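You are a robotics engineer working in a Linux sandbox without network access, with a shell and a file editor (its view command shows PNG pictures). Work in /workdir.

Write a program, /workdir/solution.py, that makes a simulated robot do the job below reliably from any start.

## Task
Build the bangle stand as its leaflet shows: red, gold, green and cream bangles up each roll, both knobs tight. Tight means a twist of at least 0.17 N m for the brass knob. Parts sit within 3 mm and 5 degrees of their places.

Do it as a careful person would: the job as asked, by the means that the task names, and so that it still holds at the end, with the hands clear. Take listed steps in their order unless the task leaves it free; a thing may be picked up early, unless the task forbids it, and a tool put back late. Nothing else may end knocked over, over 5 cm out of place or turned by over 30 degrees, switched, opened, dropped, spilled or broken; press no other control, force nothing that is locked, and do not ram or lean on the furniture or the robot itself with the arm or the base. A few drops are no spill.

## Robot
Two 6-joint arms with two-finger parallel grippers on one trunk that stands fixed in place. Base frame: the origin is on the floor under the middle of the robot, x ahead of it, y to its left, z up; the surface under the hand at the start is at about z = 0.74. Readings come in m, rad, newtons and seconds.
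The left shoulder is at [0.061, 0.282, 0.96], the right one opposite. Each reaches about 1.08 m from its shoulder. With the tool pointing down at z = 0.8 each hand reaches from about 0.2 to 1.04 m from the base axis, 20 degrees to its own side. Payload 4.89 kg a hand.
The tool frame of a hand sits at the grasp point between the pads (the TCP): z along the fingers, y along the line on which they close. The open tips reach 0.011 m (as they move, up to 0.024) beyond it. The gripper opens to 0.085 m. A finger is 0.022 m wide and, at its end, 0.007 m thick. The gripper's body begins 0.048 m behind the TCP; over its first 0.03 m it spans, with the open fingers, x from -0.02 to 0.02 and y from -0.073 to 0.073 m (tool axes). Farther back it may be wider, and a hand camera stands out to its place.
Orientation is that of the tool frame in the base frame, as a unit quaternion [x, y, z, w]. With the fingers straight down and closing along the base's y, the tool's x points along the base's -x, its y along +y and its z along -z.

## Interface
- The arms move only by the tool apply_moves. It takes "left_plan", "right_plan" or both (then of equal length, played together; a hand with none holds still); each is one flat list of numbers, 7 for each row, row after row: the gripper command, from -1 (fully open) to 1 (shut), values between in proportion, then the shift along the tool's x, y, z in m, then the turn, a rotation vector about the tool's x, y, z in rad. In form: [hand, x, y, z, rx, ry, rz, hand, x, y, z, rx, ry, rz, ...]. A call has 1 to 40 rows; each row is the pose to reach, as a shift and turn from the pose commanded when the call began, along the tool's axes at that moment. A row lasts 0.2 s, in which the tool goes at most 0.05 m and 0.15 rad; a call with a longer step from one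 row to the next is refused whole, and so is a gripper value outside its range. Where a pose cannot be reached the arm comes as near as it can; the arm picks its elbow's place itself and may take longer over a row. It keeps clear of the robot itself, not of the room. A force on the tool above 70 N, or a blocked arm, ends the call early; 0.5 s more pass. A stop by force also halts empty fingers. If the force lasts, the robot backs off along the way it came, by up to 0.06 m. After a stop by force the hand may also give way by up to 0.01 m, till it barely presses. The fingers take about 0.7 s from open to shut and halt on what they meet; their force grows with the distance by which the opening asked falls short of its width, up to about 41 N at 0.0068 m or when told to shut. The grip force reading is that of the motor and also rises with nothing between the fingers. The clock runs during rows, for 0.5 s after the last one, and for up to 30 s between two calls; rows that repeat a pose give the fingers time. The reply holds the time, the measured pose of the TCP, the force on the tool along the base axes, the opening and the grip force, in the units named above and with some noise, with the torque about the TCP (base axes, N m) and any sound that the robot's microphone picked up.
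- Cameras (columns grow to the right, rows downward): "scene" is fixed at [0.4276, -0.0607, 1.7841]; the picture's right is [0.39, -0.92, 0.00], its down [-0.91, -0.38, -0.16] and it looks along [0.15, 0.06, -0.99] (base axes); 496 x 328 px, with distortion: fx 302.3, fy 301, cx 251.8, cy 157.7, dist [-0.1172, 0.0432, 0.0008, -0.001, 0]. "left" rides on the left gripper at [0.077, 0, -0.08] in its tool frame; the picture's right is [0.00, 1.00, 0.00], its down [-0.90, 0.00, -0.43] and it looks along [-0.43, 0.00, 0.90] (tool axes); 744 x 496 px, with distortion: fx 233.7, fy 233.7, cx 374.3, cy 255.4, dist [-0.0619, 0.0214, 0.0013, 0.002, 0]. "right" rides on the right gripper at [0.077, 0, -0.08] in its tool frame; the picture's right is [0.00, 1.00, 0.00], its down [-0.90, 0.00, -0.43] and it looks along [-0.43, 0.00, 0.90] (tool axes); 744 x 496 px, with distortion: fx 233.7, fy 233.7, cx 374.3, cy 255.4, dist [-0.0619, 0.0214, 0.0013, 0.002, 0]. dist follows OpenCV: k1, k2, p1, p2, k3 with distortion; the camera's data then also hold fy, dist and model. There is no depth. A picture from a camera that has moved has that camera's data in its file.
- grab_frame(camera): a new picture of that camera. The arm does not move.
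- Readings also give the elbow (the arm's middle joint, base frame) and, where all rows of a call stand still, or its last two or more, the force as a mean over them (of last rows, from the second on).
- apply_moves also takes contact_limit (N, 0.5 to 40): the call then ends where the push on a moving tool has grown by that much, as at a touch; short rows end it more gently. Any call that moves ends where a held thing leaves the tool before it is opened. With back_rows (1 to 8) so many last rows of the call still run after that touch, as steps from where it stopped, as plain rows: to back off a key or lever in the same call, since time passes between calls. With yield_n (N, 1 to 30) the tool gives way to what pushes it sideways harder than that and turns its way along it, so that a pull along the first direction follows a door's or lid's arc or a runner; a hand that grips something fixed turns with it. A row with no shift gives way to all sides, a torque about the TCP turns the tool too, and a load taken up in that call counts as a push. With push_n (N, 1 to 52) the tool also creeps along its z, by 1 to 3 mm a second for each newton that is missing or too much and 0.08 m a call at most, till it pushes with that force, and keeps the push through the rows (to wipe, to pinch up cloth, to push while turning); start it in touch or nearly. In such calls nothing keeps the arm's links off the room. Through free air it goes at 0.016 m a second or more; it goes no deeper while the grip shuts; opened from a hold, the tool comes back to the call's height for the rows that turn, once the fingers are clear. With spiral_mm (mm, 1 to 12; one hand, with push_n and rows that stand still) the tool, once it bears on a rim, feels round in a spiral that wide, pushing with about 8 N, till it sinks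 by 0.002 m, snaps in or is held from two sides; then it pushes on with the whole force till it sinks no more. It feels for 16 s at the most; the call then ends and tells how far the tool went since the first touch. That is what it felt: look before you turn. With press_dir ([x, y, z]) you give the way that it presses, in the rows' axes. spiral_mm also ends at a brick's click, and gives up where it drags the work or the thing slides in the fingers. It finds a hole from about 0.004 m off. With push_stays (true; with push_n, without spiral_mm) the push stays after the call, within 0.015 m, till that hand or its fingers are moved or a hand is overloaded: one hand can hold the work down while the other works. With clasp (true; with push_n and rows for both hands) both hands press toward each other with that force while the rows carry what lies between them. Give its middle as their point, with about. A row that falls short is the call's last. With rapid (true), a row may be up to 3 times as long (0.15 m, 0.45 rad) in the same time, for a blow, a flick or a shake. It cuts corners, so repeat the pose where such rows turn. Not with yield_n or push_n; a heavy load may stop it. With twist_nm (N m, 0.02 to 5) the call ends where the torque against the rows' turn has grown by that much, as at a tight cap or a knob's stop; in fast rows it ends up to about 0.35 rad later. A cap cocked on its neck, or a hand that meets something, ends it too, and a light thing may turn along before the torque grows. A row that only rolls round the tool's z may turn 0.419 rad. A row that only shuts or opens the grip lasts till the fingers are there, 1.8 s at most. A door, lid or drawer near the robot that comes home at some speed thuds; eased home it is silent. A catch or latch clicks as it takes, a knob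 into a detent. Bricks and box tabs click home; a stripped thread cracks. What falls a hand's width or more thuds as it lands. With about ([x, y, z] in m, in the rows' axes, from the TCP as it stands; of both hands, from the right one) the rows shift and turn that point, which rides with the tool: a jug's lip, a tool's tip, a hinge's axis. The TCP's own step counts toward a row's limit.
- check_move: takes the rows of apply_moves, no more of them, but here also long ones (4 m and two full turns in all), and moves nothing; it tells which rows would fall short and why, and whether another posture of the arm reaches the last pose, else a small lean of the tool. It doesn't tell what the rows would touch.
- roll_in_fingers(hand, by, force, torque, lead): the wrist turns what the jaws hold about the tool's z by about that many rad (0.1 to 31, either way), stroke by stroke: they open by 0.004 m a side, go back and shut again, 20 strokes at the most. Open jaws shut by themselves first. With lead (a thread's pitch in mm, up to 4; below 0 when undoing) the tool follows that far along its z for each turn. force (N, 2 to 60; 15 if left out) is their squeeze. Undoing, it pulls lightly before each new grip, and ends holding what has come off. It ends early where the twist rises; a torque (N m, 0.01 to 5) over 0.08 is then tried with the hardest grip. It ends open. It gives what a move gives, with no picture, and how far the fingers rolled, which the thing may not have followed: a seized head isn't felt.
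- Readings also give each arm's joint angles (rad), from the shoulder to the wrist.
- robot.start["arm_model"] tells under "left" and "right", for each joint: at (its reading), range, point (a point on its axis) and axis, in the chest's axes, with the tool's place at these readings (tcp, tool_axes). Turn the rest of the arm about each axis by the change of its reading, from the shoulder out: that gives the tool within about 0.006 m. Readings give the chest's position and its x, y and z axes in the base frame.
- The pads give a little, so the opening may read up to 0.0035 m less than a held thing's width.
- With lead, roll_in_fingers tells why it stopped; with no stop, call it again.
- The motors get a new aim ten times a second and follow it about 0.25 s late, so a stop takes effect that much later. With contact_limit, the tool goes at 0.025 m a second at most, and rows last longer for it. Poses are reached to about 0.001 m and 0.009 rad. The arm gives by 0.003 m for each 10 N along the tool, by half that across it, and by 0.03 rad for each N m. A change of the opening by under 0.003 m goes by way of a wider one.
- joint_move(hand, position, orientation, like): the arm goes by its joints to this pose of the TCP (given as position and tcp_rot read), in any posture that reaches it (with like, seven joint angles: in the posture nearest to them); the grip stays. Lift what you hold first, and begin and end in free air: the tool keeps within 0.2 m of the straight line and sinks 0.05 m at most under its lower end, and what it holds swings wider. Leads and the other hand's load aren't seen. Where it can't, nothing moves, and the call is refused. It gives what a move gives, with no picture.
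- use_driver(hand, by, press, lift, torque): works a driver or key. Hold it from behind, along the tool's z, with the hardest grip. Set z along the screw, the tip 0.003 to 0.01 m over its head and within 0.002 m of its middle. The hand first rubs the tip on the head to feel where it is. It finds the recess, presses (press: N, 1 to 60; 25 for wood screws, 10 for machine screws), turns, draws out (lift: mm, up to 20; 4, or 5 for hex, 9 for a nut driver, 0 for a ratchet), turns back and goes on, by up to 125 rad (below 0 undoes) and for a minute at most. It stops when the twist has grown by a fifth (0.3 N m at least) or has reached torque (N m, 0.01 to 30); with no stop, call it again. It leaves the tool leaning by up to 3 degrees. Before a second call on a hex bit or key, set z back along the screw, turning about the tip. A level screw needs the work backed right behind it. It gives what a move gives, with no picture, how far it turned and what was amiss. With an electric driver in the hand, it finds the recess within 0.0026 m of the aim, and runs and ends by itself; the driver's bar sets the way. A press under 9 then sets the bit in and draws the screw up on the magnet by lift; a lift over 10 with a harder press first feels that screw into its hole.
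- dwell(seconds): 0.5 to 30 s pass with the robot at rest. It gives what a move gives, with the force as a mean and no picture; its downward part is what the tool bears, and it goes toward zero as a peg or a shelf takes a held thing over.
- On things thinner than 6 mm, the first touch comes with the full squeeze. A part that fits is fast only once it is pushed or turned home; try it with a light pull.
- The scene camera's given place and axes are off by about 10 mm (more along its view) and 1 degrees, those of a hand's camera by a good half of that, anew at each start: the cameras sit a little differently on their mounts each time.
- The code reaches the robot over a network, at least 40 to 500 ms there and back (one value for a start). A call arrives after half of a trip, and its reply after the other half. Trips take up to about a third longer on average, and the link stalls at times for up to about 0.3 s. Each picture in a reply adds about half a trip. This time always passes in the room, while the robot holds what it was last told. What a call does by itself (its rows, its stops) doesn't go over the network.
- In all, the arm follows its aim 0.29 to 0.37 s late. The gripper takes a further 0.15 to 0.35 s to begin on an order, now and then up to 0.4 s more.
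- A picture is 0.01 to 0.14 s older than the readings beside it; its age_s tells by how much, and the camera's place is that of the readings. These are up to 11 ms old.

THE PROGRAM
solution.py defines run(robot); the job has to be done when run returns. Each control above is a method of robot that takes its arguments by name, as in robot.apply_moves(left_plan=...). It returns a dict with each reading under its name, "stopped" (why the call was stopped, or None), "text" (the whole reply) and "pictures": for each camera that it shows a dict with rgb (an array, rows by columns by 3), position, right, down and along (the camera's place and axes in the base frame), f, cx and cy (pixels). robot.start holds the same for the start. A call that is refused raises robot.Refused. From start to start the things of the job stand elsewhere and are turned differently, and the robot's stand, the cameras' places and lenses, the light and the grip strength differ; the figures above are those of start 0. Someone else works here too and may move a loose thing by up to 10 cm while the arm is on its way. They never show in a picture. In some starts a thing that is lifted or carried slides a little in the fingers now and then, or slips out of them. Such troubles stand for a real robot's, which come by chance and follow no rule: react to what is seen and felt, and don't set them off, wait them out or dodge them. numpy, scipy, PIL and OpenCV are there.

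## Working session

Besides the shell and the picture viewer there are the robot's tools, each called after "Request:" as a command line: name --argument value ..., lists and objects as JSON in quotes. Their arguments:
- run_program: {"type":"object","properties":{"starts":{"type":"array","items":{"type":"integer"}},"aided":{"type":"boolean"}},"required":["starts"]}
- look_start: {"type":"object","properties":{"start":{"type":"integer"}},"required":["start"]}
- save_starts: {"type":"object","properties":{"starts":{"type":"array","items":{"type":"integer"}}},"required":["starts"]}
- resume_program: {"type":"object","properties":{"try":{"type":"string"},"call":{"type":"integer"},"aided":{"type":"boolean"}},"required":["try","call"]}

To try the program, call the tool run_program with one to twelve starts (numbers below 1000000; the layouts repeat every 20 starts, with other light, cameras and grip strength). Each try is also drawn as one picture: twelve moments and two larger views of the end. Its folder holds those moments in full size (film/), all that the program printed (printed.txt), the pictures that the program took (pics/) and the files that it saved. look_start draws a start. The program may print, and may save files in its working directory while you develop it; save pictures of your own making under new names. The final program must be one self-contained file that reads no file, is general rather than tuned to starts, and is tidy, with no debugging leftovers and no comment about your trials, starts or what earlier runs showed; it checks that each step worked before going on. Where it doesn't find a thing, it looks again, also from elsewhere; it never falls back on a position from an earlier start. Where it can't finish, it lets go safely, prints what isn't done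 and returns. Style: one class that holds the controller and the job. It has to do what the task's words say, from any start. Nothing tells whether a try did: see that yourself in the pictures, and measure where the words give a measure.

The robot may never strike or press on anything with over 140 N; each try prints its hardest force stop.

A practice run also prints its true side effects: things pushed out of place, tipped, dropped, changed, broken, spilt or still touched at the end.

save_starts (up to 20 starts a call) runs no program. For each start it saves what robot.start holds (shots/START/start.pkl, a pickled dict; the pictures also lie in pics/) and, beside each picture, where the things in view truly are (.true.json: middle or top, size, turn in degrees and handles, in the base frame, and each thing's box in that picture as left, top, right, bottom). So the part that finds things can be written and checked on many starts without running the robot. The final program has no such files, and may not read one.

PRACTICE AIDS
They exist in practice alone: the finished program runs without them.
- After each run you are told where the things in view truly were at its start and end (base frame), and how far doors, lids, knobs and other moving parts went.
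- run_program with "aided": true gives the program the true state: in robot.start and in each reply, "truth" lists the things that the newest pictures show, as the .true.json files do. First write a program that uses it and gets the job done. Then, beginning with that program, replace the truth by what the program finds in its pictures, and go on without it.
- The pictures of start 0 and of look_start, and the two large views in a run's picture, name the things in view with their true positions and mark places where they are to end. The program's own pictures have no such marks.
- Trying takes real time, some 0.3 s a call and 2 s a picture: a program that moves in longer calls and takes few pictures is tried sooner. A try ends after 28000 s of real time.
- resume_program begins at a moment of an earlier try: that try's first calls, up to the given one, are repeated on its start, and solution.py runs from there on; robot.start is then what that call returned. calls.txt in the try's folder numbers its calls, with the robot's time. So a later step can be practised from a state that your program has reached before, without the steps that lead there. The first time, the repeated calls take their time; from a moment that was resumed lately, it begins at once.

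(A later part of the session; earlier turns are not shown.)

```bash
cd /workdir && cat src/b_vision.py
```

```text
# ---------------------------------------------------------------------------------------- cameras

def make_view(shot, calibration):
    """Places a picture.  The calibration holds corrections to mount, lens and table height."""
    tool = pose(shot.tool.centre - calibration[9] * UP, shot.tool.rot)
    lens = shot.lens + np.r_[calibration[[6, 6, 7, 8]], np.zeros(4)]
    camera = compose(tool, pose(CAMERA_PLACE + calibration[:3],
                                CAMERA_TURN * Rotation.from_rotvec(calibration[3:6])))
    return Record(rgb=shot.rgb, tone=shot.tone, gap=shot.gap, tool=tool, camera=camera, lens=lens,
                  edges=None, bare=None)


def pinhole(view, points):
    local = to_frame(view.camera, points)
    return local[..., :2] / np.maximum(local[..., 2:], 1e-3)


def project(view, points):
    fx, fy, cx, cy, k1, k2, p1, p2 = view.lens
    a, b = np.moveaxis(np.clip(pinhole(view, points), -3, 3), -1, 0)
    r2 = a * a + b * b
    gain = 1 + k1 * r2 + k2 * r2 * r2
    return np.stack([fx * (a * gain + 2 * p1 * a * b + p2 * (r2 + 2 * a * a)) + cx,
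                     fy * (b * gain + p1 * (r2 + 2 * b * b) + 2 * p2 * a * b) + cy], -1)


def read_pixels(image, pixels, how=cv2.INTER_LINEAR):
    where = np.float32(pixels if pixels.ndim == 3 else pixels[None])
    values = cv2.remap(image, where, None, how, borderMode=cv2.BORDER_REPLICATE)
    return values if pixels.ndim == 3 else values[0]


def sample(view, image, points, how=cv2.INTER_LINEAR):
    return read_pixels(image, project(view, points), how)


def in_sight(view, points):
    """Which points lie inside the picture and are not behind the gripper."""
    pixels = project(view, points)
    rows, columns = view.rgb.shape[:2]
    clear = ((pixels > 3) & (pixels < [columns - 4, rows - 4])).all(-1)
    eye = to_frame(view.tool, view.camera.centre)
    low = clear & (pixels[..., 1] > 0.5 * rows)
    rays = to_frame(view.tool, points[low]) - eye + 1e-9
    half, tip = view.gap / 2, finger_reach(view.gap)
    boxes = [((-0.02, -0.05, -0.15), (0.02, 0.05, -0.05)),
             ((-0.038, -0.04, -0.15), (0.038, 0.04, -0.07))]
    for side in (-1, 1):
        boxes += [((-0.012, side * (half + 0.001), -0.02), (0.012, side * (half + 0.009), tip)),
                  ((-0.019, side * (half + 0.006), -0.06), (0.019, side * (half + 0.03), -0.02))]
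    blocked = np.zeros(len(rays), bool)
    for corners in boxes:
        hits = (np.array(corners)[:, None] - eye) / rays
        blocked |= hits.min(0).max(-1) < np.minimum(hits.max(0).min(-1), 1)
    clear[low] = ~blocked
    return clear


def finger_reach(gap):
    """How far the finger tips stand beyond the tool's grasp point."""
    return 0.024 - 0.013 * (gap / FULL_GAP) ** 2.5


def plane_grid(frame, half_x, half_y, step):
    """Points on the frame's xy plane; columns run along its x and rows along its y."""
    x, y = np.meshgrid(*(np.arange(-round(h / step), round(h / step) + 1) * step
                         for h in (half_x, half_y)))
    return to_world(frame, np.dstack([x, y, 0 * x]))


def log_tone(rgb):
    """Per pixel: redness and blueness against green, and brightness, all as logarithms."""
    log = np.log(cv2.GaussianBlur(np.float32(rgb), (0, 0), 0.7) + 6)
    return np.dstack([log[..., 0] - log[..., 1], log[..., 2] - log[..., 1], log.mean(2)])


def table_tone(tone, guess=None):
    """The most common tone in the upper part of a picture, which is that of the table."""
    tones = tone[:280:3, ::3].reshape(-1, 3)
    middle = np.median(tones, axis=0) if guess is None else guess
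    for radius in (0.15, 0.1, 0.07):
        near = np.hypot(*(tones - middle)[:, :2].T) < radius
        if near.mean() > 0.05:
            middle = np.median(tones[near], axis=0)
    return middle


def evidence(tone, kind):
    """From 0 to 1: how much a tone, taken relative to the table's, looks like a kind of thing."""
    red, blue = tone[..., 0], tone[..., 1]
    if kind == "roll":
        return ramp(blue, 0.3, 0.5) * ramp(red, 0.0, 0.1)
    if kind in ("knob", "rod"):
        return ramp(-blue, 0.2, 0.5) * ramp(red, -0.3, -0.15)
    if kind == "bar":
        return ramp(red + 0.6 * blue, 0.06, 0.18) * ramp(-blue, -0.55, -0.4)
    if kind == "base":
        return ramp(blue, 0.1, 0.2) * ramp(-red, 0.0, 0.08)
    warm_shade = ramp(-tone[..., 2], 0.3, 1.1)
    red = red - np.clip(red, 0, 0.12 * warm_shade)
    blue = blue - np.clip(blue, -0.28 * warm_shade, 0)
    return ramp(np.hypot(1.3 * red, blue), 0.07, 0.17)


# ------------------------------------------------------------------------------- fitting outlines

def edge_maps(view):
    """Colour gradients relative to the local brightness, and their strength in 8 directions."""
    if view.edges is None:
        image = cv2.GaussianBlur(np.float32(view.rgb), (0, 0), 0.8)
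        level = cv2.GaussianBlur(image, (0, 0), 5) + 10
        mix = np.float32([[1 / 3, 1 / 3, 1 / 3], [1, -1, 0], [0, -1, 1]])
        gx, gy = (cv2.transform(cv2.Sobel(image, -1, *order, scale=1 / 8) / level, mix)
                  for order in ((1, 0), (0, 1)))
        xx, xy, yy = ((a * b).sum(2) for a, b in ((gx, gx), (gx, gy), (gy, gy)))
        angles = np.arange(8, dtype=np.float32)[:, None, None] * np.float32(np.pi / 8)
        cos, sin = np.cos(angles), np.sin(angles)
        strength = np.sqrt(np.maximum(xx * cos * cos + 2 * xy * cos * sin + yy * sin * sin, 0))
        strength = np.maximum(strength - 0.7 * np.roll(strength, 4, axis=0), 0)
        view.edges = Record(gx=gx, gy=gy, response=np.uint8(255 * strength / (strength + 0.05)))
    return view.edges


def outline(view, shape, frame):
    """Visible edge points of a shape in its own frame: normals in the picture, weights and flags.

    The flags mark the silhouette, whose normals point outward.  A thin ring is best told by its rim.
    """
    eye = to_frame(frame, view.camera.centre)
    cloud = np.vstack(shape.rings)
    hull = cv2.convexHull(np.float32(pinhole(view, to_world(frame, cloud))), returnPoints=False)
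    loops = [("silhouette", cloud[hull.ravel()])]
    near = np.sign(eye[2]) * shape.half
    if abs(eye[2]) > shape.half + 0.005:
        loops.append(("face", shape.rings[-1 if near > 0 else 0]))
        for x in shape.holes:
            ring = shape.bore * shape.circle + [x, 0]
            loops.append(("hole", np.c_[ring, np.full(len(ring), near)]))
            if shape.thin:
                loops.append(("foot", np.c_[ring, np.full(len(ring), -0.7 * near)]))
    border = np.float32(project(view, to_world(frame, loops[0][1])))
    spacing = max(2.0, cv2.arcLength(border, True) / 110)
    found = []
    for name, loop in loops:
        loop = np.vstack([loop, loop[:1]])
        steps = np.linalg.norm(np.diff(project(view, to_world(frame, loop)), axis=0), axis=1)
        length = np.r_[0, np.cumsum(steps)]
        marks = np.arange(0, length[-1], 2.0 if name == "hole" and not shape.thin else spacing)
        points, ahead, behind = (
            np.stack([np.interp((marks + shift) % length[-1], length, c) for c in loop.T], -1)
            for shift in (0, 1, -1))
        along = project(view, to_world(frame, ahead)) - project(view, to_world(frame, behind))
        normals = along[:, ::-1] * [1, -1] / (np.linalg.norm(along, axis=1, keepdims=True) + 1e-9)
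        keep = in_sight(view, to_world(frame, points))
        if name == "face" and not shape.thin:
            keep &= [cv2.pointPolygonTest(border, tuple(p), True) > 2
                     for p in project(view, to_world(frame, points))]
        if name == "foot":
            mouth = points + (eye - points) * 1.7 * near / (eye[2] + 0.7 * near)
            keep &= np.hypot(*mouth[:, :2].T) < shape.bore - 0.001
        weight = 1.0 if name in ("hole", "face" if shape.thin else "silhouette") else 0.3
        found.append((points[keep], normals[keep], np.full(keep.sum(), weight),
                      np.full(keep.sum(), name == "silhouette")))
    return [np.concatenate(column) for column in zip(*found)]


def outline_motion(view, shape, frame, moves):
    """The outline's pixels, normals and weights, and how the pixels shift with each move."""
    points, normals, weights, _ = outline(view, shape, frame)
    pixels = project(view, to_world(frame, points))
    shifts = [(project(view, to_world(nudged(frame, 0.01 * move), points)) - pixels) / 0.01
              for move in moves]
    return pixels, normals, weights, np.stack(shifts, -1)


def edge_offsets(view, pixels, normals):
    """Distance along each normal to the nearest clear edge, and that edge's weight."""
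    edges, steps = edge_maps(view), np.arange(-3, 3.1, 0.5)
    line = pixels[:, None] + steps[:, None] * normals[:, None]
    across = sum(read_pixels(g, line, cv2.INTER_CUBIC) * normals[:, None, axis, None]
                 for axis, g in enumerate((edges.gx, edges.gy)))
    strength = np.linalg.norm(across, axis=2)
    before, middle, after = strength[:, :-2], strength[:, 1:-1], strength[:, 2:]
    peaks = np.where((middle > before) & (middle >= after), ramp(middle, 0.012, 0.06), 0)
    best = np.arange(len(pixels)), np.argmax(peaks * np.exp(-steps[1:-1] ** 2 / 4), axis=1)
    bend = np.minimum(before - 2 * middle + after, -1e-9)[best]
    fine = np.clip(0.25 * (before - after)[best] / bend, -0.5, 0.5)
    return steps[1:-1][best[1]] + fine, peaks[best]


def fit_outline(views, shape, frame, moves):
    """Fits a shape to the edges in the views, searching within plus or minus each of the moves.

    Returns its pose and the share of the outline that lies on edges.
    """
    moves = np.array(moves, float)
    seen = [(view, *outline_motion(view, shape, frame, moves)) for view in views]
    seen = [item for item in seen if len(item[1]) >= 10]
    if not seen:
        return frame, 0.0
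    travel = np.max([np.linalg.norm(shifts, axis=1).max(0) for *_, shifts in seen], axis=0)
    counts = np.minimum(np.ceil(travel / 1.2), 13).astype(int)
    trials = np.stack(np.meshgrid(*(np.linspace(-1, 1, 2 * n + 1) for n in counts)), -1)
    trials = np.float32(trials.reshape(-1, len(moves)))
    merit = -0.03 * (trials ** 2).sum(1)
    for view, pixels, normals, weights, shifts in seen:
        response = edge_maps(view).response
        direction = np.round(np.arctan2(normals[:, 1], normals[:, 0]) * 8 / np.pi).astype(int) % 8
        x, y = (np.clip(np.float32(pixels[:, axis] + 0.5) + trials @ np.float32(shifts[:, axis].T),
                        0, response.shape[2 - axis] - 1).astype(np.int32) for axis in (0, 1))
        merit = merit + response[direction, y, x] @ weights / (255 * weights.sum() * len(seen))
    frame = nudged(frame, trials[np.argmax(merit)] @ moves)
    support = 0.0
    for tolerance in (2.0, 1.5, 1.0, 1.0):
        rows = []
        for view, *_ in seen:
            pixels, normals, weights, shifts = outline_motion(view, shape, frame, moves)
            if len(pixels):
                rows.append((np.einsum("na,nak->nk", normals, shifts), weights,
                             *edge_offsets(view, pixels, normals)))
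        if not rows:
            return frame, 0.0
        slopes, weights, offsets, clarity = (np.concatenate(column) for column in zip(*rows))
        step = np.zeros(len(moves))
        for _ in range(4):
            trust = weights * clarity / (1 + ((offsets - slopes @ step) / tolerance) ** 2) ** 2
            step = np.linalg.solve(slopes.T @ (slopes * trust[:, None]) + np.eye(len(moves)),
                                   slopes.T @ (offsets * trust))
        frame = nudged(frame, step @ moves)
        support = np.average(clarity * (np.abs(offsets - slopes @ step) < 1.2), weights=weights)
    return frame, support


def table_moves(shift, turn=0.0):
    """Moves of a thing that rests on a level surface."""
    moves = [[shift, 0, 0, 0, 0, 0], [0, shift, 0, 0, 0, 0]]
    return moves + [[0, 0, 0, 0, 0, turn]] if turn else moves


# ------------------------------------------------------------------------------- the granite base

def speckles(view, points, step):
    grey = cv2.cvtColor(np.float32(sample(view, view.rgb, points, cv2.INTER_CUBIC)),
                        cv2.COLOR_RGB2GRAY)
    return cv2.GaussianBlur(grey, (0, 0), 0.0007 / step) - cv2.GaussianBlur(grey, (0, 0), 0.004 / step)


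def best_match(image, template):
    """Correlation of the best match and its offset from the image's middle, in pixels."""
    scores = cv2.matchTemplate(image, template, cv2.TM_CCOEFF_NORMED)
    _, best, _, (x, y) = cv2.minMaxLoc(scores)
    if not (0 < x < scores.shape[1] - 1 and 0 < y < scores.shape[0] - 1):
        return 0.0, np.zeros(3)
    fine = [0.5 * (a - c) / min(a - 2 * b + c, -1e-9)
            for a, b, c in (scores[y, x - 1:x + 2], scores[y - 1:y + 2, x])]
    return best, np.array([x - scores.shape[1] // 2 + fine[0], y - scores.shape[0] // 2 + fine[1], 0])


def match_granite(view, template, frame, shift, turns, step=0.001):
    """Finds the pose of the granite's top face from a template of its speckles."""
    half_y, half_x = np.array(template.shape) // 2 * step + shift
    best = 0.0, frame
    for turn in turns:
        trial = pose(frame.centre, about_z(turn) * frame.rot)
        image = speckles(view, plane_grid(trial, half_x, half_y, step), step)
        score, offset = best_match(image, template)
        if score > best[0]:
            best = score, pose(to_world(trial, offset * step), trial.rot)
    return best


def footprint_filter(shape, yaw, step, margin):
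    """Kernel that takes the mean over a shape's footprint less that over a band round it."""
    size = shape.radius + shape.core.max() + margin + 0.012
    local = plane_grid(pose([0, 0, 0], about_z(-yaw)), size, size, step)[..., :2]
    distance = np.linalg.norm(np.maximum(np.abs(local) - shape.core, 0), axis=-1) - shape.radius
    inside, outside = distance < 0, (distance > margin) & (distance < margin + 0.01)
    if shape.thin:
        inside, outside = inside & (distance > -0.004), outside | (distance < -0.015)
    return np.float32(inside / inside.sum() - outside / outside.sum())


def find_base(view):
    """The likeliest pose of the granite's top face in a view, with a score up to 1."""
    step = 0.002
    points = plane_grid(pose([*view.camera.centre[:2], BASE_TOP]), 0.4, 0.5, step)
    tone = sample(view, view.tone, points)
    grain = cv2.blur(np.abs(tone[..., 2] - cv2.blur(tone[..., 2], (5, 5))), (5, 5))
    granite = np.float32(evidence(tone, "base") * ramp(grain, 0.02, 0.07) * in_sight(view, points))
    found = []
    for yaw in np.radians(np.arange(0, 180, 4)):
        scores = cv2.filter2D(granite, -1, footprint_filter(SHAPES["base"], yaw, step, 0.008))
        _, score, _, (x, y) = cv2.minMaxLoc(scores)
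        found.append((score, pose(points[y, x], about_z(yaw))))
    return max(found, key=lambda item: item[0])


def granite_marks(views, reference, top, shift, turns):
    """Follows a grid of small granite patches from the reference view through all views."""
    step, half, slack = 0.0005, 20, 10
    marks = np.array([[30 * i, 28 * j, 0] for i in range(-5, 6) for j in range(-2, 3)])
    whole = speckles(reference, plane_grid(top, 0.08, 0.032, 0.001), 0.001)
    sharp = speckles(reference, plane_grid(top, 0.1, 0.05, step), step)
    corners = marks[:, :2] + np.array(sharp.shape[::-1]) // 2

    def window(image, x, y, size):
        return image[y - size:y + size + 1, x - size:x + size + 1]

    sightings = []
    for view in views:
        score, there = match_granite(view, whole, top, shift, turns)
        image = speckles(view, plane_grid(there, 0.1, 0.05, step), step)
        scores, offsets = zip(*(best_match(window(image, x, y, half + slack),
                                           window(sharp, x, y, half)) for x, y in corners))
        good = np.flatnonzero((np.array(scores) > 0.7) & (score > 0.25))
        sightings.append((good, project(view, to_world(there, (marks + offsets) * step))[good]))
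    return to_world(top, marks * step), sightings


def calibrate(shots):
    """Fits the calibration to pictures of the base; the first of them shows it well.

    Returns the calibration and the pose of the granite's top face, or None.
    """
    calibration = np.zeros(10)
    doubt = np.array([0.02] * 3 + [0.03] * 3 + [1, 1, 1, 0.02])
    for shift, turns in ((0.05, np.radians(np.arange(-8, 9, 2))), (0.015, [0]), (0.005, [0])):
        views = [make_view(shot, calibration) for shot in shots]
        _, top = find_base(views[0])
        marks, sightings = granite_marks(views, views[0], top, shift, turns)
        if sum(len(good) >= 15 for good, _ in sightings) < 6:
            return None

        def residuals(values):
            points = marks + np.c_[values[10:].reshape(-1, 2), np.zeros(len(marks))]
            misses = [(project(make_view(shot, values[:10]), points[good]) - pixels).ravel()
                      for shot, (good, pixels) in zip(shots, sightings)]
            return np.concatenate(misses + [0.3 * values[:10] / doubt, values[10:]])

        result = least_squares(residuals, np.r_[calibration, np.zeros(2 * len(marks))],
                               loss="soft_l1", f_scale=0.3, x_scale="jac", max_nfev=25)
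        calibration = result.x[:10]
    return (calibration, top) if np.median(np.abs(result.fun)) < 0.25 else None


def measure_stand(views, top):
    """Refines the pose of the granite's top face, so that the rods stand on its x axis."""
    slab, _ = fit_outline(views, SHAPES["base"], pose(top.centre - BASE_TOP / 2 * UP, top.rot),
                          table_moves(0.006, 0.06))
    rods = []
    for side in (-1, 1):
        middle = to_world(slab, [side * ROD_OFFSET, 0, ROD_TOP / 2])
        rod, support = fit_outline(views, SHAPES["rod"], pose(middle), table_moves(0.002))
        if support < 0.4:
            return None
        rods.append(rod.centre[:2])
    span = rods[1] - rods[0]
    if abs(np.hypot(*span) - 2 * ROD_OFFSET) > 0.002:
        return None
    return pose([*np.mean(rods, axis=0), BASE_TOP], about_z(np.arctan2(span[1], span[0])))



def granite_template(views, top):
    points = plane_grid(top, 0.096, 0.042, 0.001)
    return np.float32(np.median([speckles(view, points, 0.001) for view in views], axis=0))


def track_granite(view, template, top, shift, turn):
    """The granite's top face, sought within a shift and turn of a pose; None if it isn't there."""
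    for reach, turns in ((shift, np.arange(-turn, turn + 0.001, 0.025)),
                         (0.003, np.linspace(-0.015, 0.015, 13))):
        score, top = match_granite(view, template, top, reach, turns)
    return top if score > 0.19 else None
```

```bash
cd /workdir && ls runs | tail -12; grep -n "off aim" runs/013_start0/dbg.txt | head -30; sed -n 1,140p runs/013_start0/dbg.txt | cut -c1-170
```

```text
012_start23
012_start24
012_start25
012_start26
012_start27
012_start28
012_start29
013_start0
013_start8
014_start0
015_start0
016_start0
126:    !! off aim [-3.6  1.3 -0.6]
133:      !! off aim [-3.   2.  -0.7]
141:      !! off aim [-2.7  1.7  0.3]
150:    !! off aim [-3.1  1.7  0.3]
436:    !! off aim [ 0.4 -0.4  2.3]
479:      !! off aim [-0.7 -1.1  2.1]
495:    !! off aim [0.4 0.1 2.3]
502:      !! off aim [-0.9 -0.8  3.1]
518:    !! off aim [0.1 0.1 2.6]
525:      !! off aim [-0.9 -0.9  2.3]
541:    !! off aim [0.  1.5 2.5]
548:      !! off aim [-1.1 -1.1  2.9]
564:    !! off aim [0.3 1.  2. ]
571:      !! off aim [-1.1 -0.7  2.7]
587:    !! off aim [0.7 0.2 3.2]
594:      !! off aim [-0.5 -1.3  2.7]
616:      !! off aim [-1.1 -0.5  2.5]
632:    !! off aim [ 0.3 -0.2  2.8]
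639:      !! off aim [-0.7 -1.3  2.9]
> explore
  > get_to_know left
    #1 t=2.8 apply r n=10  p=[420.3, -450.4, 310.0] F=[0.3, -0.1, -1.0] T=[-0.02, 0.0, 0.02] gap=0.0853 0.1  
    #2 t=4.8 apply l n=6  p=[498.1, 199.8, 299.7] F=[0.5, -0.8, 0.7] T=[0.01, -0.01, 0.01] gap=0.0852 0.0  
    #3 picture 0
    #4 t=8.5 apply l n=12  p=[817.5, 269.6, 299.3] F=[-0.4, 0.7, 0.1] T=[0.0, -0.02, 0.02] gap=0.0852 0.1  
    #5 picture 1
    #6 t=11.5 apply l n=9  p=[687.1, 59.5, 300.4] F=[0.4, -0.2, 0.2] T=[-0.01, -0.05, 0.0] gap=0.0852 0.1  
    #7 picture 2
    #8 t=14.9 apply l n=11  p=[691.8, 38.9, 189.9] F=[0.1, 0.0, -0.7] T=[-0.01, -0.01, -0.02] gap=0.0852 0.0  
    #9 picture 3
    #10 t=18.6 apply l n=14  p=[703.0, 89.4, 208.2] F=[0.4, -0.2, 0.2] T=[-0.01, 0.0, -0.02] gap=0.0852 0.0  
    #11 picture 4
    #12 t=20.7 apply l n=6  p=[703.3, 54.9, 165.2] F=[0.1, -0.3, 0.3] T=[0.01, 0.02, -0.02] gap=0.0852 0.1  
    #13 picture 5
    #14 t=22.8 apply l n=6  p=[659.9, 55.3, 185.3] F=[0.3, -0.2, -0.6] T=[-0.02, -0.03, -0.03] gap=0.0852 0.1  
    #15 picture 6
    #16 t=25.5 apply l n=9  p=[703.4, 21.1, 207.8] F=[-0.2, 0.1, -0.8] T=[0.0, 0.01, 0.01] gap=0.0852 0.1  
    #17 picture 7
    #18 t=29.2 apply l n=14  p=[692.1, 71.5, 190.0] F=[-0.7, -1.0, -0.2] T=[-0.01, 0.03, -0.02] gap=0.0852 0.0  
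    #19 picture 8
  < get_to_know = [view, view, view, view, view, view, view, view, view]
  > take_stock view [0.417, 0.201, 0.386] 0.32
  < take_stock = [{kind=roll pose=P(539.6 264.0 39.0|0.0 0.0 0.0) score=0.9926 colours=[0.0, 0.0, 0.0, 0.0]}, {kind=bangle pose=P(679.1 283.0 7.0|0.0 0.0 0.0) score=0.649
  > take_stock view [0.736, 0.27, 0.385] 0.32
  < take_stock = [{kind=bangle pose=P(791.7 -50.7 7.0|0.0 0.0 0.0) score=0.6683 colours=[0.0, 2.680999994277954, 0.0, 0.0]}, {kind=bangle pose=P(678.8 283.0 7.0|0.0 0.0 0
  > take_stock view [0.605, 0.06, 0.387] 0.32
  < take_stock = [{kind=roll pose=P(816.6 -157.7 39.0|0.0 0.0 0.0) score=0.9899 colours=[0.0, 0.0, 0.0, 0.0]}, {kind=roll pose=P(539.1 264.0 39.0|0.0 0.0 0.0) score=0.992
  > get_to_know right
    #20 t=36.1 apply l n=3  p=[691.8, 71.4, 214.7] F=[0.2, -1.3, 0.5] T=[-0.03, 0.01, 0.02] gap=0.0852 0.1  
    #21 t=40.1 apply l n=16  p=[419.9, 450.3, 309.1] F=[0.0, -1.2, 0.3] T=[0.03, 0.01, -0.02] gap=0.0852 0.1  
    #22 t=42.9 apply r n=10  p=[497.8, -200.0, 300.1] F=[0.1, -0.3, 0.4] T=[0.0, -0.02, 0.0] gap=0.0853 0.0  
    #23 picture 9
    #24 t=46.6 apply r n=12  p=[817.0, -270.9, 299.6] F=[0.5, -0.6, 0.1] T=[0.0, -0.01, -0.01] gap=0.0853 0.1  
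    #25 picture 10
    #26 t=50.0 apply r n=11  p=[678.0, 44.5, 300.4] F=[-0.4, -1.0, -0.8] T=[0.02, 0.02, -0.01] gap=0.0853 0.1  
    #27 picture 11
    #28 t=53.4 apply r n=11  p=[685.4, 62.7, 190.2] F=[0.5, -0.2, -0.7] T=[-0.01, 0.0, 0.02] gap=0.0853 0.0  
    #29 picture 12
    #30 t=57.1 apply r n=14  p=[695.9, 80.8, 207.4] F=[0.7, 0.4, 0.5] T=[0.04, -0.01, -0.01] gap=0.0853 0.1  
    #31 picture 13
    #32 t=59.2 apply r n=6  p=[696.4, 46.4, 165.5] F=[0.6, -0.4, 0.5] T=[0.01, 0.0, 0.01] gap=0.0853 0.1  
    #33 picture 14
    #34 t=61.2 apply r n=6  p=[652.3, 46.0, 184.9] F=[0.3, -0.1, -0.5] T=[-0.01, 0.0, 0.03] gap=0.0853 0.1  
    #35 picture 15
    #36 t=63.9 apply r n=9  p=[696.5, 12.9, 207.3] F=[-0.2, 0.4, -0.1] T=[0.02, -0.03, 0.01] gap=0.0853 0.0  
    #37 picture 16
    #38 t=67.6 apply r n=14  p=[684.9, 31.0, 189.3] F=[0.2, 0.4, 0.2] T=[0.0, 0.02, 0.0] gap=0.0853 0.0  
    #39 picture 17
  < get_to_know = [view, view, view, view, view, view, view, view, view]
  > take_stock view [0.421, -0.196, 0.381] 0.32
  < take_stock = [{kind=bangle pose=P(562.2 -263.8 7.0|0.0 0.0 0.0) score=0.888 colours=[0.0, 0.0, 7.690999984741211, 0.0]}, {kind=bangle pose=P(711.5 -156.5 7.0|0.0 0.0 
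  > take_stock view [0.74, -0.267, 0.38] 0.32
  < take_stock = [{kind=roll pose=P(816.2 -157.2 39.0|0.0 0.0 0.0) score=0.9899 colours=[0.0, 0.0, 0.0, 0.0]}, {kind=roll pose=P(816.2 -157.2 39.0|0.0 0.0 0.0) score=0.98
  > take_stock view [0.601, 0.049, 0.381] 0.32
  < take_stock = [{kind=roll pose=P(816.2 -156.9 39.0|0.0 0.0 0.0) score=0.9899 colours=[0.0, 0.0, 0.0, 0.0]}, {kind=roll pose=P(539.5 264.0 39.0|0.0 0.0 0.0) score=0.992
< explore = None
> fit_next
  > search {kind=roll colour=None height=0.061 side=-1}
  < search = None
  > pick {kind=roll pose=P(539.5 264.0 39.0|0.0 0.0 0.0) score=0.9926 colours=[0.0, 0.0, 0.0, 0.0]} {kind=roll colour=None height=0.061 side=1}
    > plan_grasp {kind=roll pose=P(539.5 264.0 39.0|0.0 0.0 0.0) score=0.9926 colours=[0.0, 0.0, 0.0, 0.0]} {kind=roll colour=None height=0.061 side=1} [left, right]
    < plan_grasp = [left, 0.475, 0]
    #40 t=76.4 apply l n=2  p=[419.9, 450.6, 309.6] F=[0.0, 0.2, 1.1] T=[0.0, 0.0, -0.03] gap=0.0643 0.0  
    #41 t=77.8 apply r n=3  p=[685.0, 30.9, 215.1] F=[-0.1, 0.1, -0.7] T=[0.0, 0.0, -0.02] gap=0.0853 0.0  
    #42 t=82.2 apply r n=18  p=[418.1, -449.7, 309.4] F=[0.2, -0.1, 1.1] T=[0.01, 0.03, 0.0] gap=0.0853 0.1  
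    #43 t=84.8 apply l n=9  p=[539.1, 263.6, 213.5] F=[0.9, 0.1, -0.5] T=[-0.02, -0.03, 0.01] gap=0.0643 0.1  
    #44 picture 18
    > take_stock view [0.54, 0.264, 0.039] 0.16
    < take_stock = [{kind=roll pose=P(539.6 264.0 39.0|0.0 0.0 0.0) score=0.9926 colours=[0.0, 0.0, 0.0, 0.0]}, {kind=bangle pose=P(428.8 210.0 7.0|0.0 0.0 0.0) score=0.9
    #45 t=90.4 apply l n=12 {'contact_limit': 8} p=[539.9, 263.7, 103.0] F=[0.2, 0.0, 0.6] T=[0.0, -0.01, 0.0] gap=0.0643 0.1  
    #46 t=91.6 apply l n=2  p=[539.9, 263.7, 103.0] F=[-0.5, -0.4, 0.5] T=[0.0, 0.03, 0.0] gap=0.0643 0.1  
    > look_closely left {kind=roll pose=P(539.6 264.0 39.0|0.0 0.0 0.0) score=0.9926 colours=[0.0, 0.0, 0.0, 0.0]}
      #47 picture 19
      . fit [P(539.3 264.0 39.0|0.0 0.0 0.0), 0.9399]
    < look_closely = view
    #48 t=92.9 apply l n=2  p=[539.9, 263.7, 103.0] F=[0.2, 0.6, 0.1] T=[0.03, 0.01, 0.02] gap=0.0643 0.2  
    #49 t=95.3 apply l n=5 {'contact_limit': 8} p=[539.2, 263.7, 61.7] F=[-0.3, 0.2, 0.6] T=[0.04, -0.01, 0.04] gap=0.0643 0.0  
    #50 t=96.9 apply l n=2  p=[539.2, 263.6, 61.6] F=[-0.8, 0.2, -0.4] T=[0.02, 0.01, 0.01] gap=0.0501 23.2  
    > look_closely left {kind=roll pose=P(539.3 264.0 39.0|0.0 0.0 0.0) score=0.9926 colours=[0.0, 0.0, 0.0, 0.0]}
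      #51 picture 20
      . fit [P(539.2 263.9 39.0|0.0 0.0 0.0), 0.9688]
    < look_closely = view
  < pick = left
    hold [-0.3  0.1 23.1] [-0.1  0.1 -0.1]
  > place left {kind=roll colour=None height=0.061 side=1}
    #52 t=99.4 apply l n=8  p=[538.8, 264.3, 214.6] F=[0.1, 0.9, -0.2] T=[-0.01, -0.02, 0.0] gap=0.0501 24.4  
    #53 t=102.0 apply l n=9  p=[677.3, 108.4, 200.6] F=[0.2, 0.1, 0.1] T=[0.0, -0.01, -0.02] gap=0.0501 24.2  
    #54 picture 21
      TRUE hold flocked roll [-0.6 -0.3 23. ] tilt 0 yaw 143.0
    > check_load left view
      . fit [P(677.5 107.9 178.3|0.2 -0.3 -0.1), 0.9476]
    < check_load = True
      hold [-0.3  0.1 23.1] [-0.1  0.1 -0.1]
    > follow_stand left view
      . granite 0.92 P(681.5 55.8 22.0|94.9 0.0 0.0)
    < follow_stand = True
      stand P(681.5 55.8 22.0|94.9 0.0 0.0)
    > seat left P(676.8 107.6 201.1|-0.1 0.1 -0.1) P(676.8 107.6 84.1|-0.1 0.1 -0.1) 0
      #55 t=103.6 apply l n=3  p=[677.3, 108.6, 200.6] F=[0.2, -0.2, -1.1] T=[0.02, 0.0, 0.03] gap=0.0501 23.7  
      #56 t=109.6 apply l n=12 {'contact_limit': 5} p=[676.1, 107.1, 83.6] F=[0.0, -0.1, 0.0] T=[0.01, 0.01, 0.01] gap=0.0501 23.1 stopped in row 12 (left hand): the forc
    < seat = True
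    #57 t=111.1 apply l n=2  p=[676.1, 107.1, 83.6] F=[-0.2, 0.1, -0.2] T=[0.0, 0.03, -0.02] gap=0.062 0.1  
    #58 t=113.1 apply l n=6  p=[676.6, 107.7, 201.1] F=[0.1, 0.1, -0.2] T=[0.0, -0.03, -0.02] gap=0.062 0.1  
  < place = True
  > is_fitted left {kind=roll colour=None height=0.061 side=1}
    #59 picture 22
    > follow_stand left view
      . granite 0.82 P(681.0 56.0 22.0|94.9 0.0 0.0)
    < follow_stand = True
      stand P(681.0 56.0 22.0|94.9 0.0 0.0)
    . fit [P(676.3 107.2 61.0|94.9 0.0 0.0), 0.9031]
  < is_fitted = True
< fit_next = True
> fit_next
  > search {kind=roll colour=None height=0.061 side=-1}
  < search = None
  > pick {kind=roll pose=P(816.2 -156.9 39.0|0.0 0.0 0.0) score=0.9899 colours=[0.0, 0.0, 0.0, 0.0]} {kind=roll colour=None height=0.061 side=-1}
    > plan_grasp {kind=roll pose=P(816.2 -156.9 39.0|0.0 0.0 0.0) score=0.9899 colours=[0.0, 0.0, 0.0, 0.0]} {kind=roll colour=None height=0.061 side=-1} [left, right]
    < plan_grasp = [right, 0, 0]
    #60 t=114.9 apply r n=2  p=[418.2, -449.8, 309.5] F=[0.4, 0.8, -0.2] T=[-0.02, -0.01, -0.01] gap=0.0643 0.0  
    #61 t=116.3 apply l n=3  p=[676.3, 107.3, 214.5] F=[-0.4, 0.1, -0.5] T=[0.0, -0.02, -0.02] gap=0.062 0.0  
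    #62 t=120.0 apply l n=15  p=[419.7, 449.2, 310.0] F=[-0.2, 0.1, 0.1] T=[-0.04, -0.03, 0.04] gap=0.062 0.1  
    #63 t=124.2 apply r n=17  p=[812.6, -155.6, 214.3] F=[0.5, -0.2, -0.2] T=[-0.01, -0.01, -0.04] gap=0.0645 0.0  
    #64 picture 23
    !! off aim [-3.6  1.3 -0.6]
    > take_stock view [0.816, -0.157, 0.039] 0.16
    < take_stock = [{kind=roll pose=P(816.1 -157.1 39.0|0.0 0.0 0.0) score=0.9899 colours=[0.0, 0.0, 0.0, 0.0]}, {kind=bangle pose=P(791.2 -50.1 7.0|0.0 0.0 0.0) score=0.
    #65 t=129.9 apply r n=12 {'contact_limit': 8} p=[813.1, -155.1, 102.0] F=[-0.6, 0.6, -0.5] T=[0.0, 0.02, 0.0] gap=0.0645 0.1  
    #66 t=131.1 apply r n=2  p=[813.1, -155.1, 102.2] F=[-0.9, 0.4, 0.0] T=[0.03, 0.02, 0.01] gap=0.0645 0.1  
    > look_closely right {kind=roll pose=P(816.1 -157.1 39.0|0.0 0.0 0.0) score=0.9899 colours=[0.0, 0.0, 0.0, 0.0]}
      #67 picture 24
      !! off aim [-3.   2.  -0.7]
      . fit [P(816.0 -156.9 39.0|0.0 0.0 0.0), 0.9616]
    < look_closely = view
    #68 t=132.4 apply r n=2  p=[813.1, -155.1, 102.1] F=[-0.5, -0.2, 0.5] T=[-0.01, 0.01, 0.02] gap=0.0645 0.1  
    #69 t=134.8 apply r n=5 {'contact_limit': 8} p=[813.3, -155.2, 62.1] F=[0.4, 0.4, -0.2] T=[0.03, -0.01, 0.0] gap=0.0638 0.0  
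    #70 t=137.0 apply r n=2  p=[813.3, -155.2, 62.2] F=[0.6, -0.1, 0.3] T=[-0.02, -0.03, -0.02] gap=0.0499 24.0  
    > look_closely right {kind=roll pose=P(816.0 -156.9 39.0|0.0 0.0 0.0) score=0.9899 colours=[0.0, 0.0, 0.0, 0.0]}
      #71 picture 25
```

```bash
cd /workdir && ls runs/013_start0 | head -40; sed -n 36,44p runs/013_start0/calls.txt | cut -c1-600; cat dev/e10.py
```

```text
calls.txt
dbg.txt
film
film.png
pics
printed.txt
shots.pkl
solution.py
state_0039.pkl
state_0059.pkl
state_0081.pkl
state_0101.pkl
state_0121.pkl
state_0140.pkl
state_0159.pkl
state_0179.pkl
state_0190.pkl
state_0198.pkl
state_0206.pkl
state_0214.pkl
state_0222.pkl
state_0230.pkl
state_0238.pkl
state_end.pkl
36 63.9 s apply_moves
37 64.0 s grab_frame
38 67.6 s apply_moves
39 67.7 s grab_frame
40 76.4 s apply_moves
41 77.8 s apply_moves
42 82.2 s apply_moves
43 84.8 s apply_moves
44 84.9 s grab_frame
def run(robot):
    c = C(robot); c.rep=lambda *a:None
    T=robot.start['truth']
    B=np.array([t for t in T if t['name']=='granite base'][0]['centre'][:2]+[0.762])
    park={'left':[0.42,0.45,1.05],'right':[0.42,-0.45,1.05]}
    def margin(sg,p,R):
        w=p-0.242*R.apply([0,0,1]); rho=np.sqrt((w[0]-0.06)**2+(w[1]-0.42*sg)**2-0.134**2)-0.1
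        return 0.817-np.hypot(rho,w[2]-0.96)
    def view(h,sg,target,yaw,pitch,roll,height,ahead,tag):
        R=down(yaw,pitch,roll); cam=R.apply([0.077,0,-0.08]); f=np.array([np.cos(np.radians(yaw)),np.sin(np.radians(yaw)),0])
        p=np.array(target)+[0,0,height]-ahead*f-cam
        while margin(sg,p,R)<0.015:
            d=np.array([0.06-p[0],0.42*sg-p[1],0]); p+=0.005*d/np.linalg.norm(d)
        c.go(h,p,R,hold=2); c.shot(h,tag)
        if c.last['stopped']: print(tag,c.last['stopped'])
    c.go('right',park['right'])
    for h,sg in [('left',1),('right',-1)]:
        view(h,sg,[0.42,0.2*sg,0.74],0,0,0,0.38,0,'survey')
        view(h,sg,[0.74,0.27*sg,0.74],0,0,0,0.38,0,'survey')
        for a in [(0,0,0,0.36,0.08),(-70*sg,0,0,0.25,0.06),(0,0,25,0.26,0.06),(0,0,0,0.22,0.06),(0,25,0,0.2,0.13),(0,0,-25,0.26,0.06),(70*sg,0,0,0.25,0.06)]:
            view(h,sg,B,*a,'cal')
        c.go(h,park[h],down(0))
    r=robot.check_move(left_plan=[-1,-0.7,0,0,0,0,0]); print({k:v for k,v in r.items() if k!='truth'})
    print(robot.start['arm_model']['left'])
    c.save()
```

```bash
cd /workdir && sed -n 140,215p runs/013_start0/dbg.txt | grep -E "#|off aim" | cut -c1-330; echo ......; sed -n 470,520p runs/013_start0/dbg.txt | cut -c1-200
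```

```text
      #71 picture 25
      !! off aim [-2.7  1.7  0.3]
    #72 t=139.6 apply r n=8  p=[813.2, -155.9, 213.7] F=[-0.3, -0.3, -0.2] T=[0.03, 0.05, 0.02] gap=0.0499 24.0  
    #73 t=142.2 apply r n=9  p=[679.7, 5.7, 201.5] F=[0.5, 0.1, -1.2] T=[-0.01, 0.0, -0.02] gap=0.0499 24.3  
    #74 picture 26
    !! off aim [-3.1  1.7  0.3]
      #75 t=143.7 apply r n=3  p=[679.8, 5.7, 201.5] F=[-0.6, -0.4, 0.1] T=[0.0, -0.01, -0.01] gap=0.0499 24.4  
      #76 t=145.4 apply r n=12 {'contact_limit': 5} p=[680.5, 5.8, 186.2] F=[0.4, 0.0, 1.6] T=[0.01, -0.01, 0.02] gap=0.0499 23.8 stopped in row 3 (right hand): the force on the tool changed by as much as was asked; the commanded pose now lies on the row's line, as far along as the tool got 
      #77 t=154.8 apply r n=4 {'push_n': 6, 'spiral_mm': 3} p=[682.6, 4.0, 106.4] F=[-0.5, -0.4, 0.4] T=[-0.02, 0.0, -0.01] gap=0.0499 23.8  ['the right tool went since the first touch: [0.0022, -0.0017, -0.08]']
      #78 t=156.7 apply r n=11 {'contact_limit': 5} p=[682.8, 4.0, 84.3] F=[1.0, -0.6, 1.8] T=[0.02, -0.06, 0.01] gap=0.0499 23.8 stopped in row 4 (right hand): the force on the tool changed by as much as was asked; the commanded pose now lies on the row's line, as far along as the tool got 
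    #79 t=158.3 apply r n=2  p=[682.2, 3.9, 84.2] F=[-0.2, -0.5, -0.2] T=[0.0, 0.01, -0.04] gap=0.0621 0.0  
    #80 t=160.2 apply r n=6  p=[682.8, 4.0, 201.1] F=[-0.1, 0.3, 0.8] T=[-0.01, -0.02, 0.02] gap=0.0621 0.1  
    #81 picture 27
    #82 t=162.0 apply l n=2  p=[420.0, 449.1, 310.0] F=[0.0, 0.1, -0.2] T=[-0.01, 0.0, 0.03] gap=0.077 0.1  
    #83 t=163.4 apply r n=3  p=[683.7, 4.3, 214.9] F=[0.5, -0.2, 0.7] T=[0.03, -0.02, 0.01] gap=0.0621 0.1  
    #84 t=167.7 apply r n=18  p=[422.2, -449.0, 315.6] F=[-0.2, -0.2, -0.9] T=[0.0, 0.01, 0.0] gap=0.0621 0.0  
    #85 t=170.5 apply l n=10  p=[429.1, 208.5, 215.5] F=[-0.6, 0.1, -0.6] T=[0.01, -0.02, 0.02] gap=0.077 0.0  
    #86 picture 28
    #87 t=178.0 apply l n=16 {'contact_limit': 8} p=[429.7, 208.4, 56.2] F=[-0.1, 0.2, 0.2] T=[-0.01, 0.02, -0.04] gap=0.077 0.0  
    #88 t=179.1 apply l n=2  p=[429.6, 208.4, 56.2] F=[-0.3, -0.4, -0.7] T=[-0.03, 0.01, -0.01] gap=0.077 0.1  
      #89 picture 29
    #90 t=180.7 apply l n=3  p=[429.6, 208.4, 56.2] F=[0.6, -0.1, -0.8] T=[0.01, -0.01, -0.04] gap=0.077 0.0  
    #91 t=182.7 apply l n=4 {'contact_limit': 8} p=[428.6, 208.0, 23.5] F=[0.7, 0.9, 0.1] T=[-0.02, 0.01, 0.01] gap=0.077 0.0  
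    #92 t=184.5 apply l n=2  p=[428.5, 208.0, 23.4] F=[-0.7, 0.1, 0.3] T=[0.0, 0.0, 0.02] gap=0.0625 24.0  
      #93 picture 30
    #94 t=187.2 apply l n=9  p=[428.8, 209.4, 215.4] F=[0.2, 0.1, 0.0] T=[-0.03, -0.03, 0.02] gap=0.0625 23.7  
    #95 t=190.5 apply l n=12  p=[678.1, 107.0, 164.0] F=[0.4, -0.3, -0.5] T=[0.0, 0.0, 0.0] gap=0.0625 24.0  
    #96 picture 31
......
    #182 t=359.9 apply l n=15  p=[420.5, 449.1, 310.3] F=[-0.1, 0.2, 0.0] T=[-0.03, 0.02, 0.0] gap=0.0748 0.0  
    #183 t=362.7 apply r n=10  p=[562.9, -262.1, 216.6] F=[-0.1, 0.6, 0.1] T=[0.0, 0.0, 0.02] gap=0.0771 0.0  
    #184 picture 53
    > take_stock view [0.562, -0.263, 0.007] 0.16
    < take_stock = [{kind=bangle pose=P(562.4 -263.2 7.0|0.0 0.0 0.0) score=0.888 colours=[0.0, 0.0, 30.874000549316406, 0.0]}, {kind=knob pose=P(561.9 -149.5 11.0|0.0 0.0 0.0) score=1 colours=[0.0, 0
    #185 t=370.3 apply r n=16 {'contact_limit': 8} p=[561.8, -264.3, 57.0] F=[0.3, -0.3, 0.1] T=[0.01, -0.03, 0.03] gap=0.0771 0.0  
    #186 t=371.4 apply r n=2  p=[561.7, -264.3, 57.0] F=[-0.7, 0.2, -0.3] T=[0.0, -0.04, 0.0] gap=0.0771 0.1  
    > look_closely right {kind=bangle pose=P(562.4 -263.2 7.0|0.0 0.0 0.0) score=0.888 colours=[0.0, 0.0, 30.874000549316406, 0.0]}
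      #187 picture 54
      !! off aim [-0.7 -1.1  2.1]
      . fit [P(561.5 -263.3 7.0|0.0 0.0 0.0), 0.9736]
    < look_closely = view
    #188 t=372.9 apply r n=3  p=[560.7, -264.5, 57.1] F=[-0.1, 0.4, 0.3] T=[-0.01, 0.02, -0.02] gap=0.0771 0.0  
    #189 t=375.0 apply r n=4 {'contact_limit': 8} p=[560.6, -263.9, 25.4] F=[0.5, 0.7, 0.1] T=[0.05, -0.02, -0.03] gap=0.0771 0.1  
    #190 t=377.5 apply r n=9  p=[561.8, -263.3, 217.3] F=[0.1, -0.1, -0.5] T=[0.0, 0.0, 0.03] gap=0.0771 0.0  
  < pick = None
< fit_next = False
> fit_next
  > search {kind=bangle colour=green height=0.057 side=-1}
  < search = None
  > pick {kind=bangle pose=P(561.5 -263.3 7.0|0.0 0.0 0.0) score=0.888 colours=[0.0, 0.0, 75.31800079345703, 0.0]} {kind=bangle colour=green height=0.057 side=-1}
    > plan_grasp {kind=bangle pose=P(561.5 -263.3 7.0|0.0 0.0 0.0) score=0.888 colours=[0.0, 0.0, 75.31800079345703, 0.0]} {kind=bangle colour=green height=0.057 side=-1} [left, right]
    < plan_grasp = [right, 0, 0]
    #191 t=378.8 apply r n=2  p=[561.9, -263.2, 217.2] F=[0.4, 0.0, 0.1] T=[-0.01, 0.0, 0.02] gap=0.0771 0.0  
    #192 picture 55
    !! off aim [0.4 0.1 2.3]
    > take_stock view [0.562, -0.263, 0.007] 0.16
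    < take_stock = [{kind=bangle pose=P(562.2 -263.2 7.0|0.0 0.0 0.0) score=0.888 colours=[0.0, 0.0, 85.16100311279297, 0.0]}, {kind=knob pose=P(561.8 -149.5 11.0|0.0 0.0 0.0) score=1 colours=[0.0, 0.
    #193 t=386.3 apply r n=16 {'contact_limit': 8} p=[561.3, -264.0, 57.9] F=[-0.2, 0.0, 0.7] T=[0.0, 0.02, -0.03] gap=0.0771 0.0  
    #194 t=387.5 apply r n=2  p=[561.3, -264.0, 58.0] F=[0.4, -0.1, -0.4] T=[-0.02, 0.02, 0.02] gap=0.0771 0.0  
    > look_closely right {kind=bangle pose=P(562.2 -263.2 7.0|0.0 0.0 0.0) score=0.888 colours=[0.0, 0.0, 85.16100311279297, 0.0]}
      #195 picture 56
      !! off aim [-0.9 -0.8  3.1]
      . fit [P(561.7 -263.2 7.0|0.0 0.0 0.0), 0.9764]
    < look_closely = view
    #196 t=389.0 apply r n=3  p=[560.4, -264.4, 58.1] F=[0.4, -0.3, -0.2] T=[0.01, -0.03, 0.0] gap=0.0771 0.0  
    #197 t=391.1 apply r n=4 {'contact_limit': 8} p=[560.8, -264.4, 25.4] F=[0.1, 0.2, 0.2] T=[0.03, 0.01, -0.02] gap=0.0771 0.2  
    #198 t=393.7 apply r n=9  p=[561.8, -263.1, 217.6] F=[-0.2, 0.9, 0.3] T=[-0.01, 0.0, 0.01] gap=0.0771 0.0  
  < pick = None
< fit_next = False
> fit_next
  > search {kind=bangle colour=green height=0.057 side=-1}
  < search = None
  > pick {kind=bangle pose=P(561.7 -263.2 7.0|0.0 0.0 0.0) score=0.888 colours=[0.0, 0.0, 129.6060028076172, 0.0]} {kind=bangle colour=green height=0.057 side=-1}
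    > plan_grasp {kind=bangle pose=P(561.7 -263.2 7.0|0.0 0.0 0.0) score=0.888 colours=[0.0, 0.0, 129.6060028076172, 0.0]} {kind=bangle colour=green height=0.057 side=-1} [left, right]
    < plan_grasp = [right, 0, 0]
    #199 t=394.9 apply r n=2  p=[561.8, -263.1, 217.5] F=[-1.0, 0.0, 0.2] T=[-0.01, 0.0, 0.01] gap=0.0771 0.2  
    #200 picture 57
    !! off aim [0.1 0.1 2.6]
    > take_stock view [0.562, -0.263, 0.007] 0.16
    < take_stock = [{kind=bangle pose=P(562.2 -263.1 7.0|0.0 0.0 0.0) score=0.888 colours=[0.0, 0.0, 139.30999755859375, 0.0]}, {kind=knob pose=P(561.8 -149.3 11.0|0.0 0.0 0.0) score=1 colours=[0.0, 0
```

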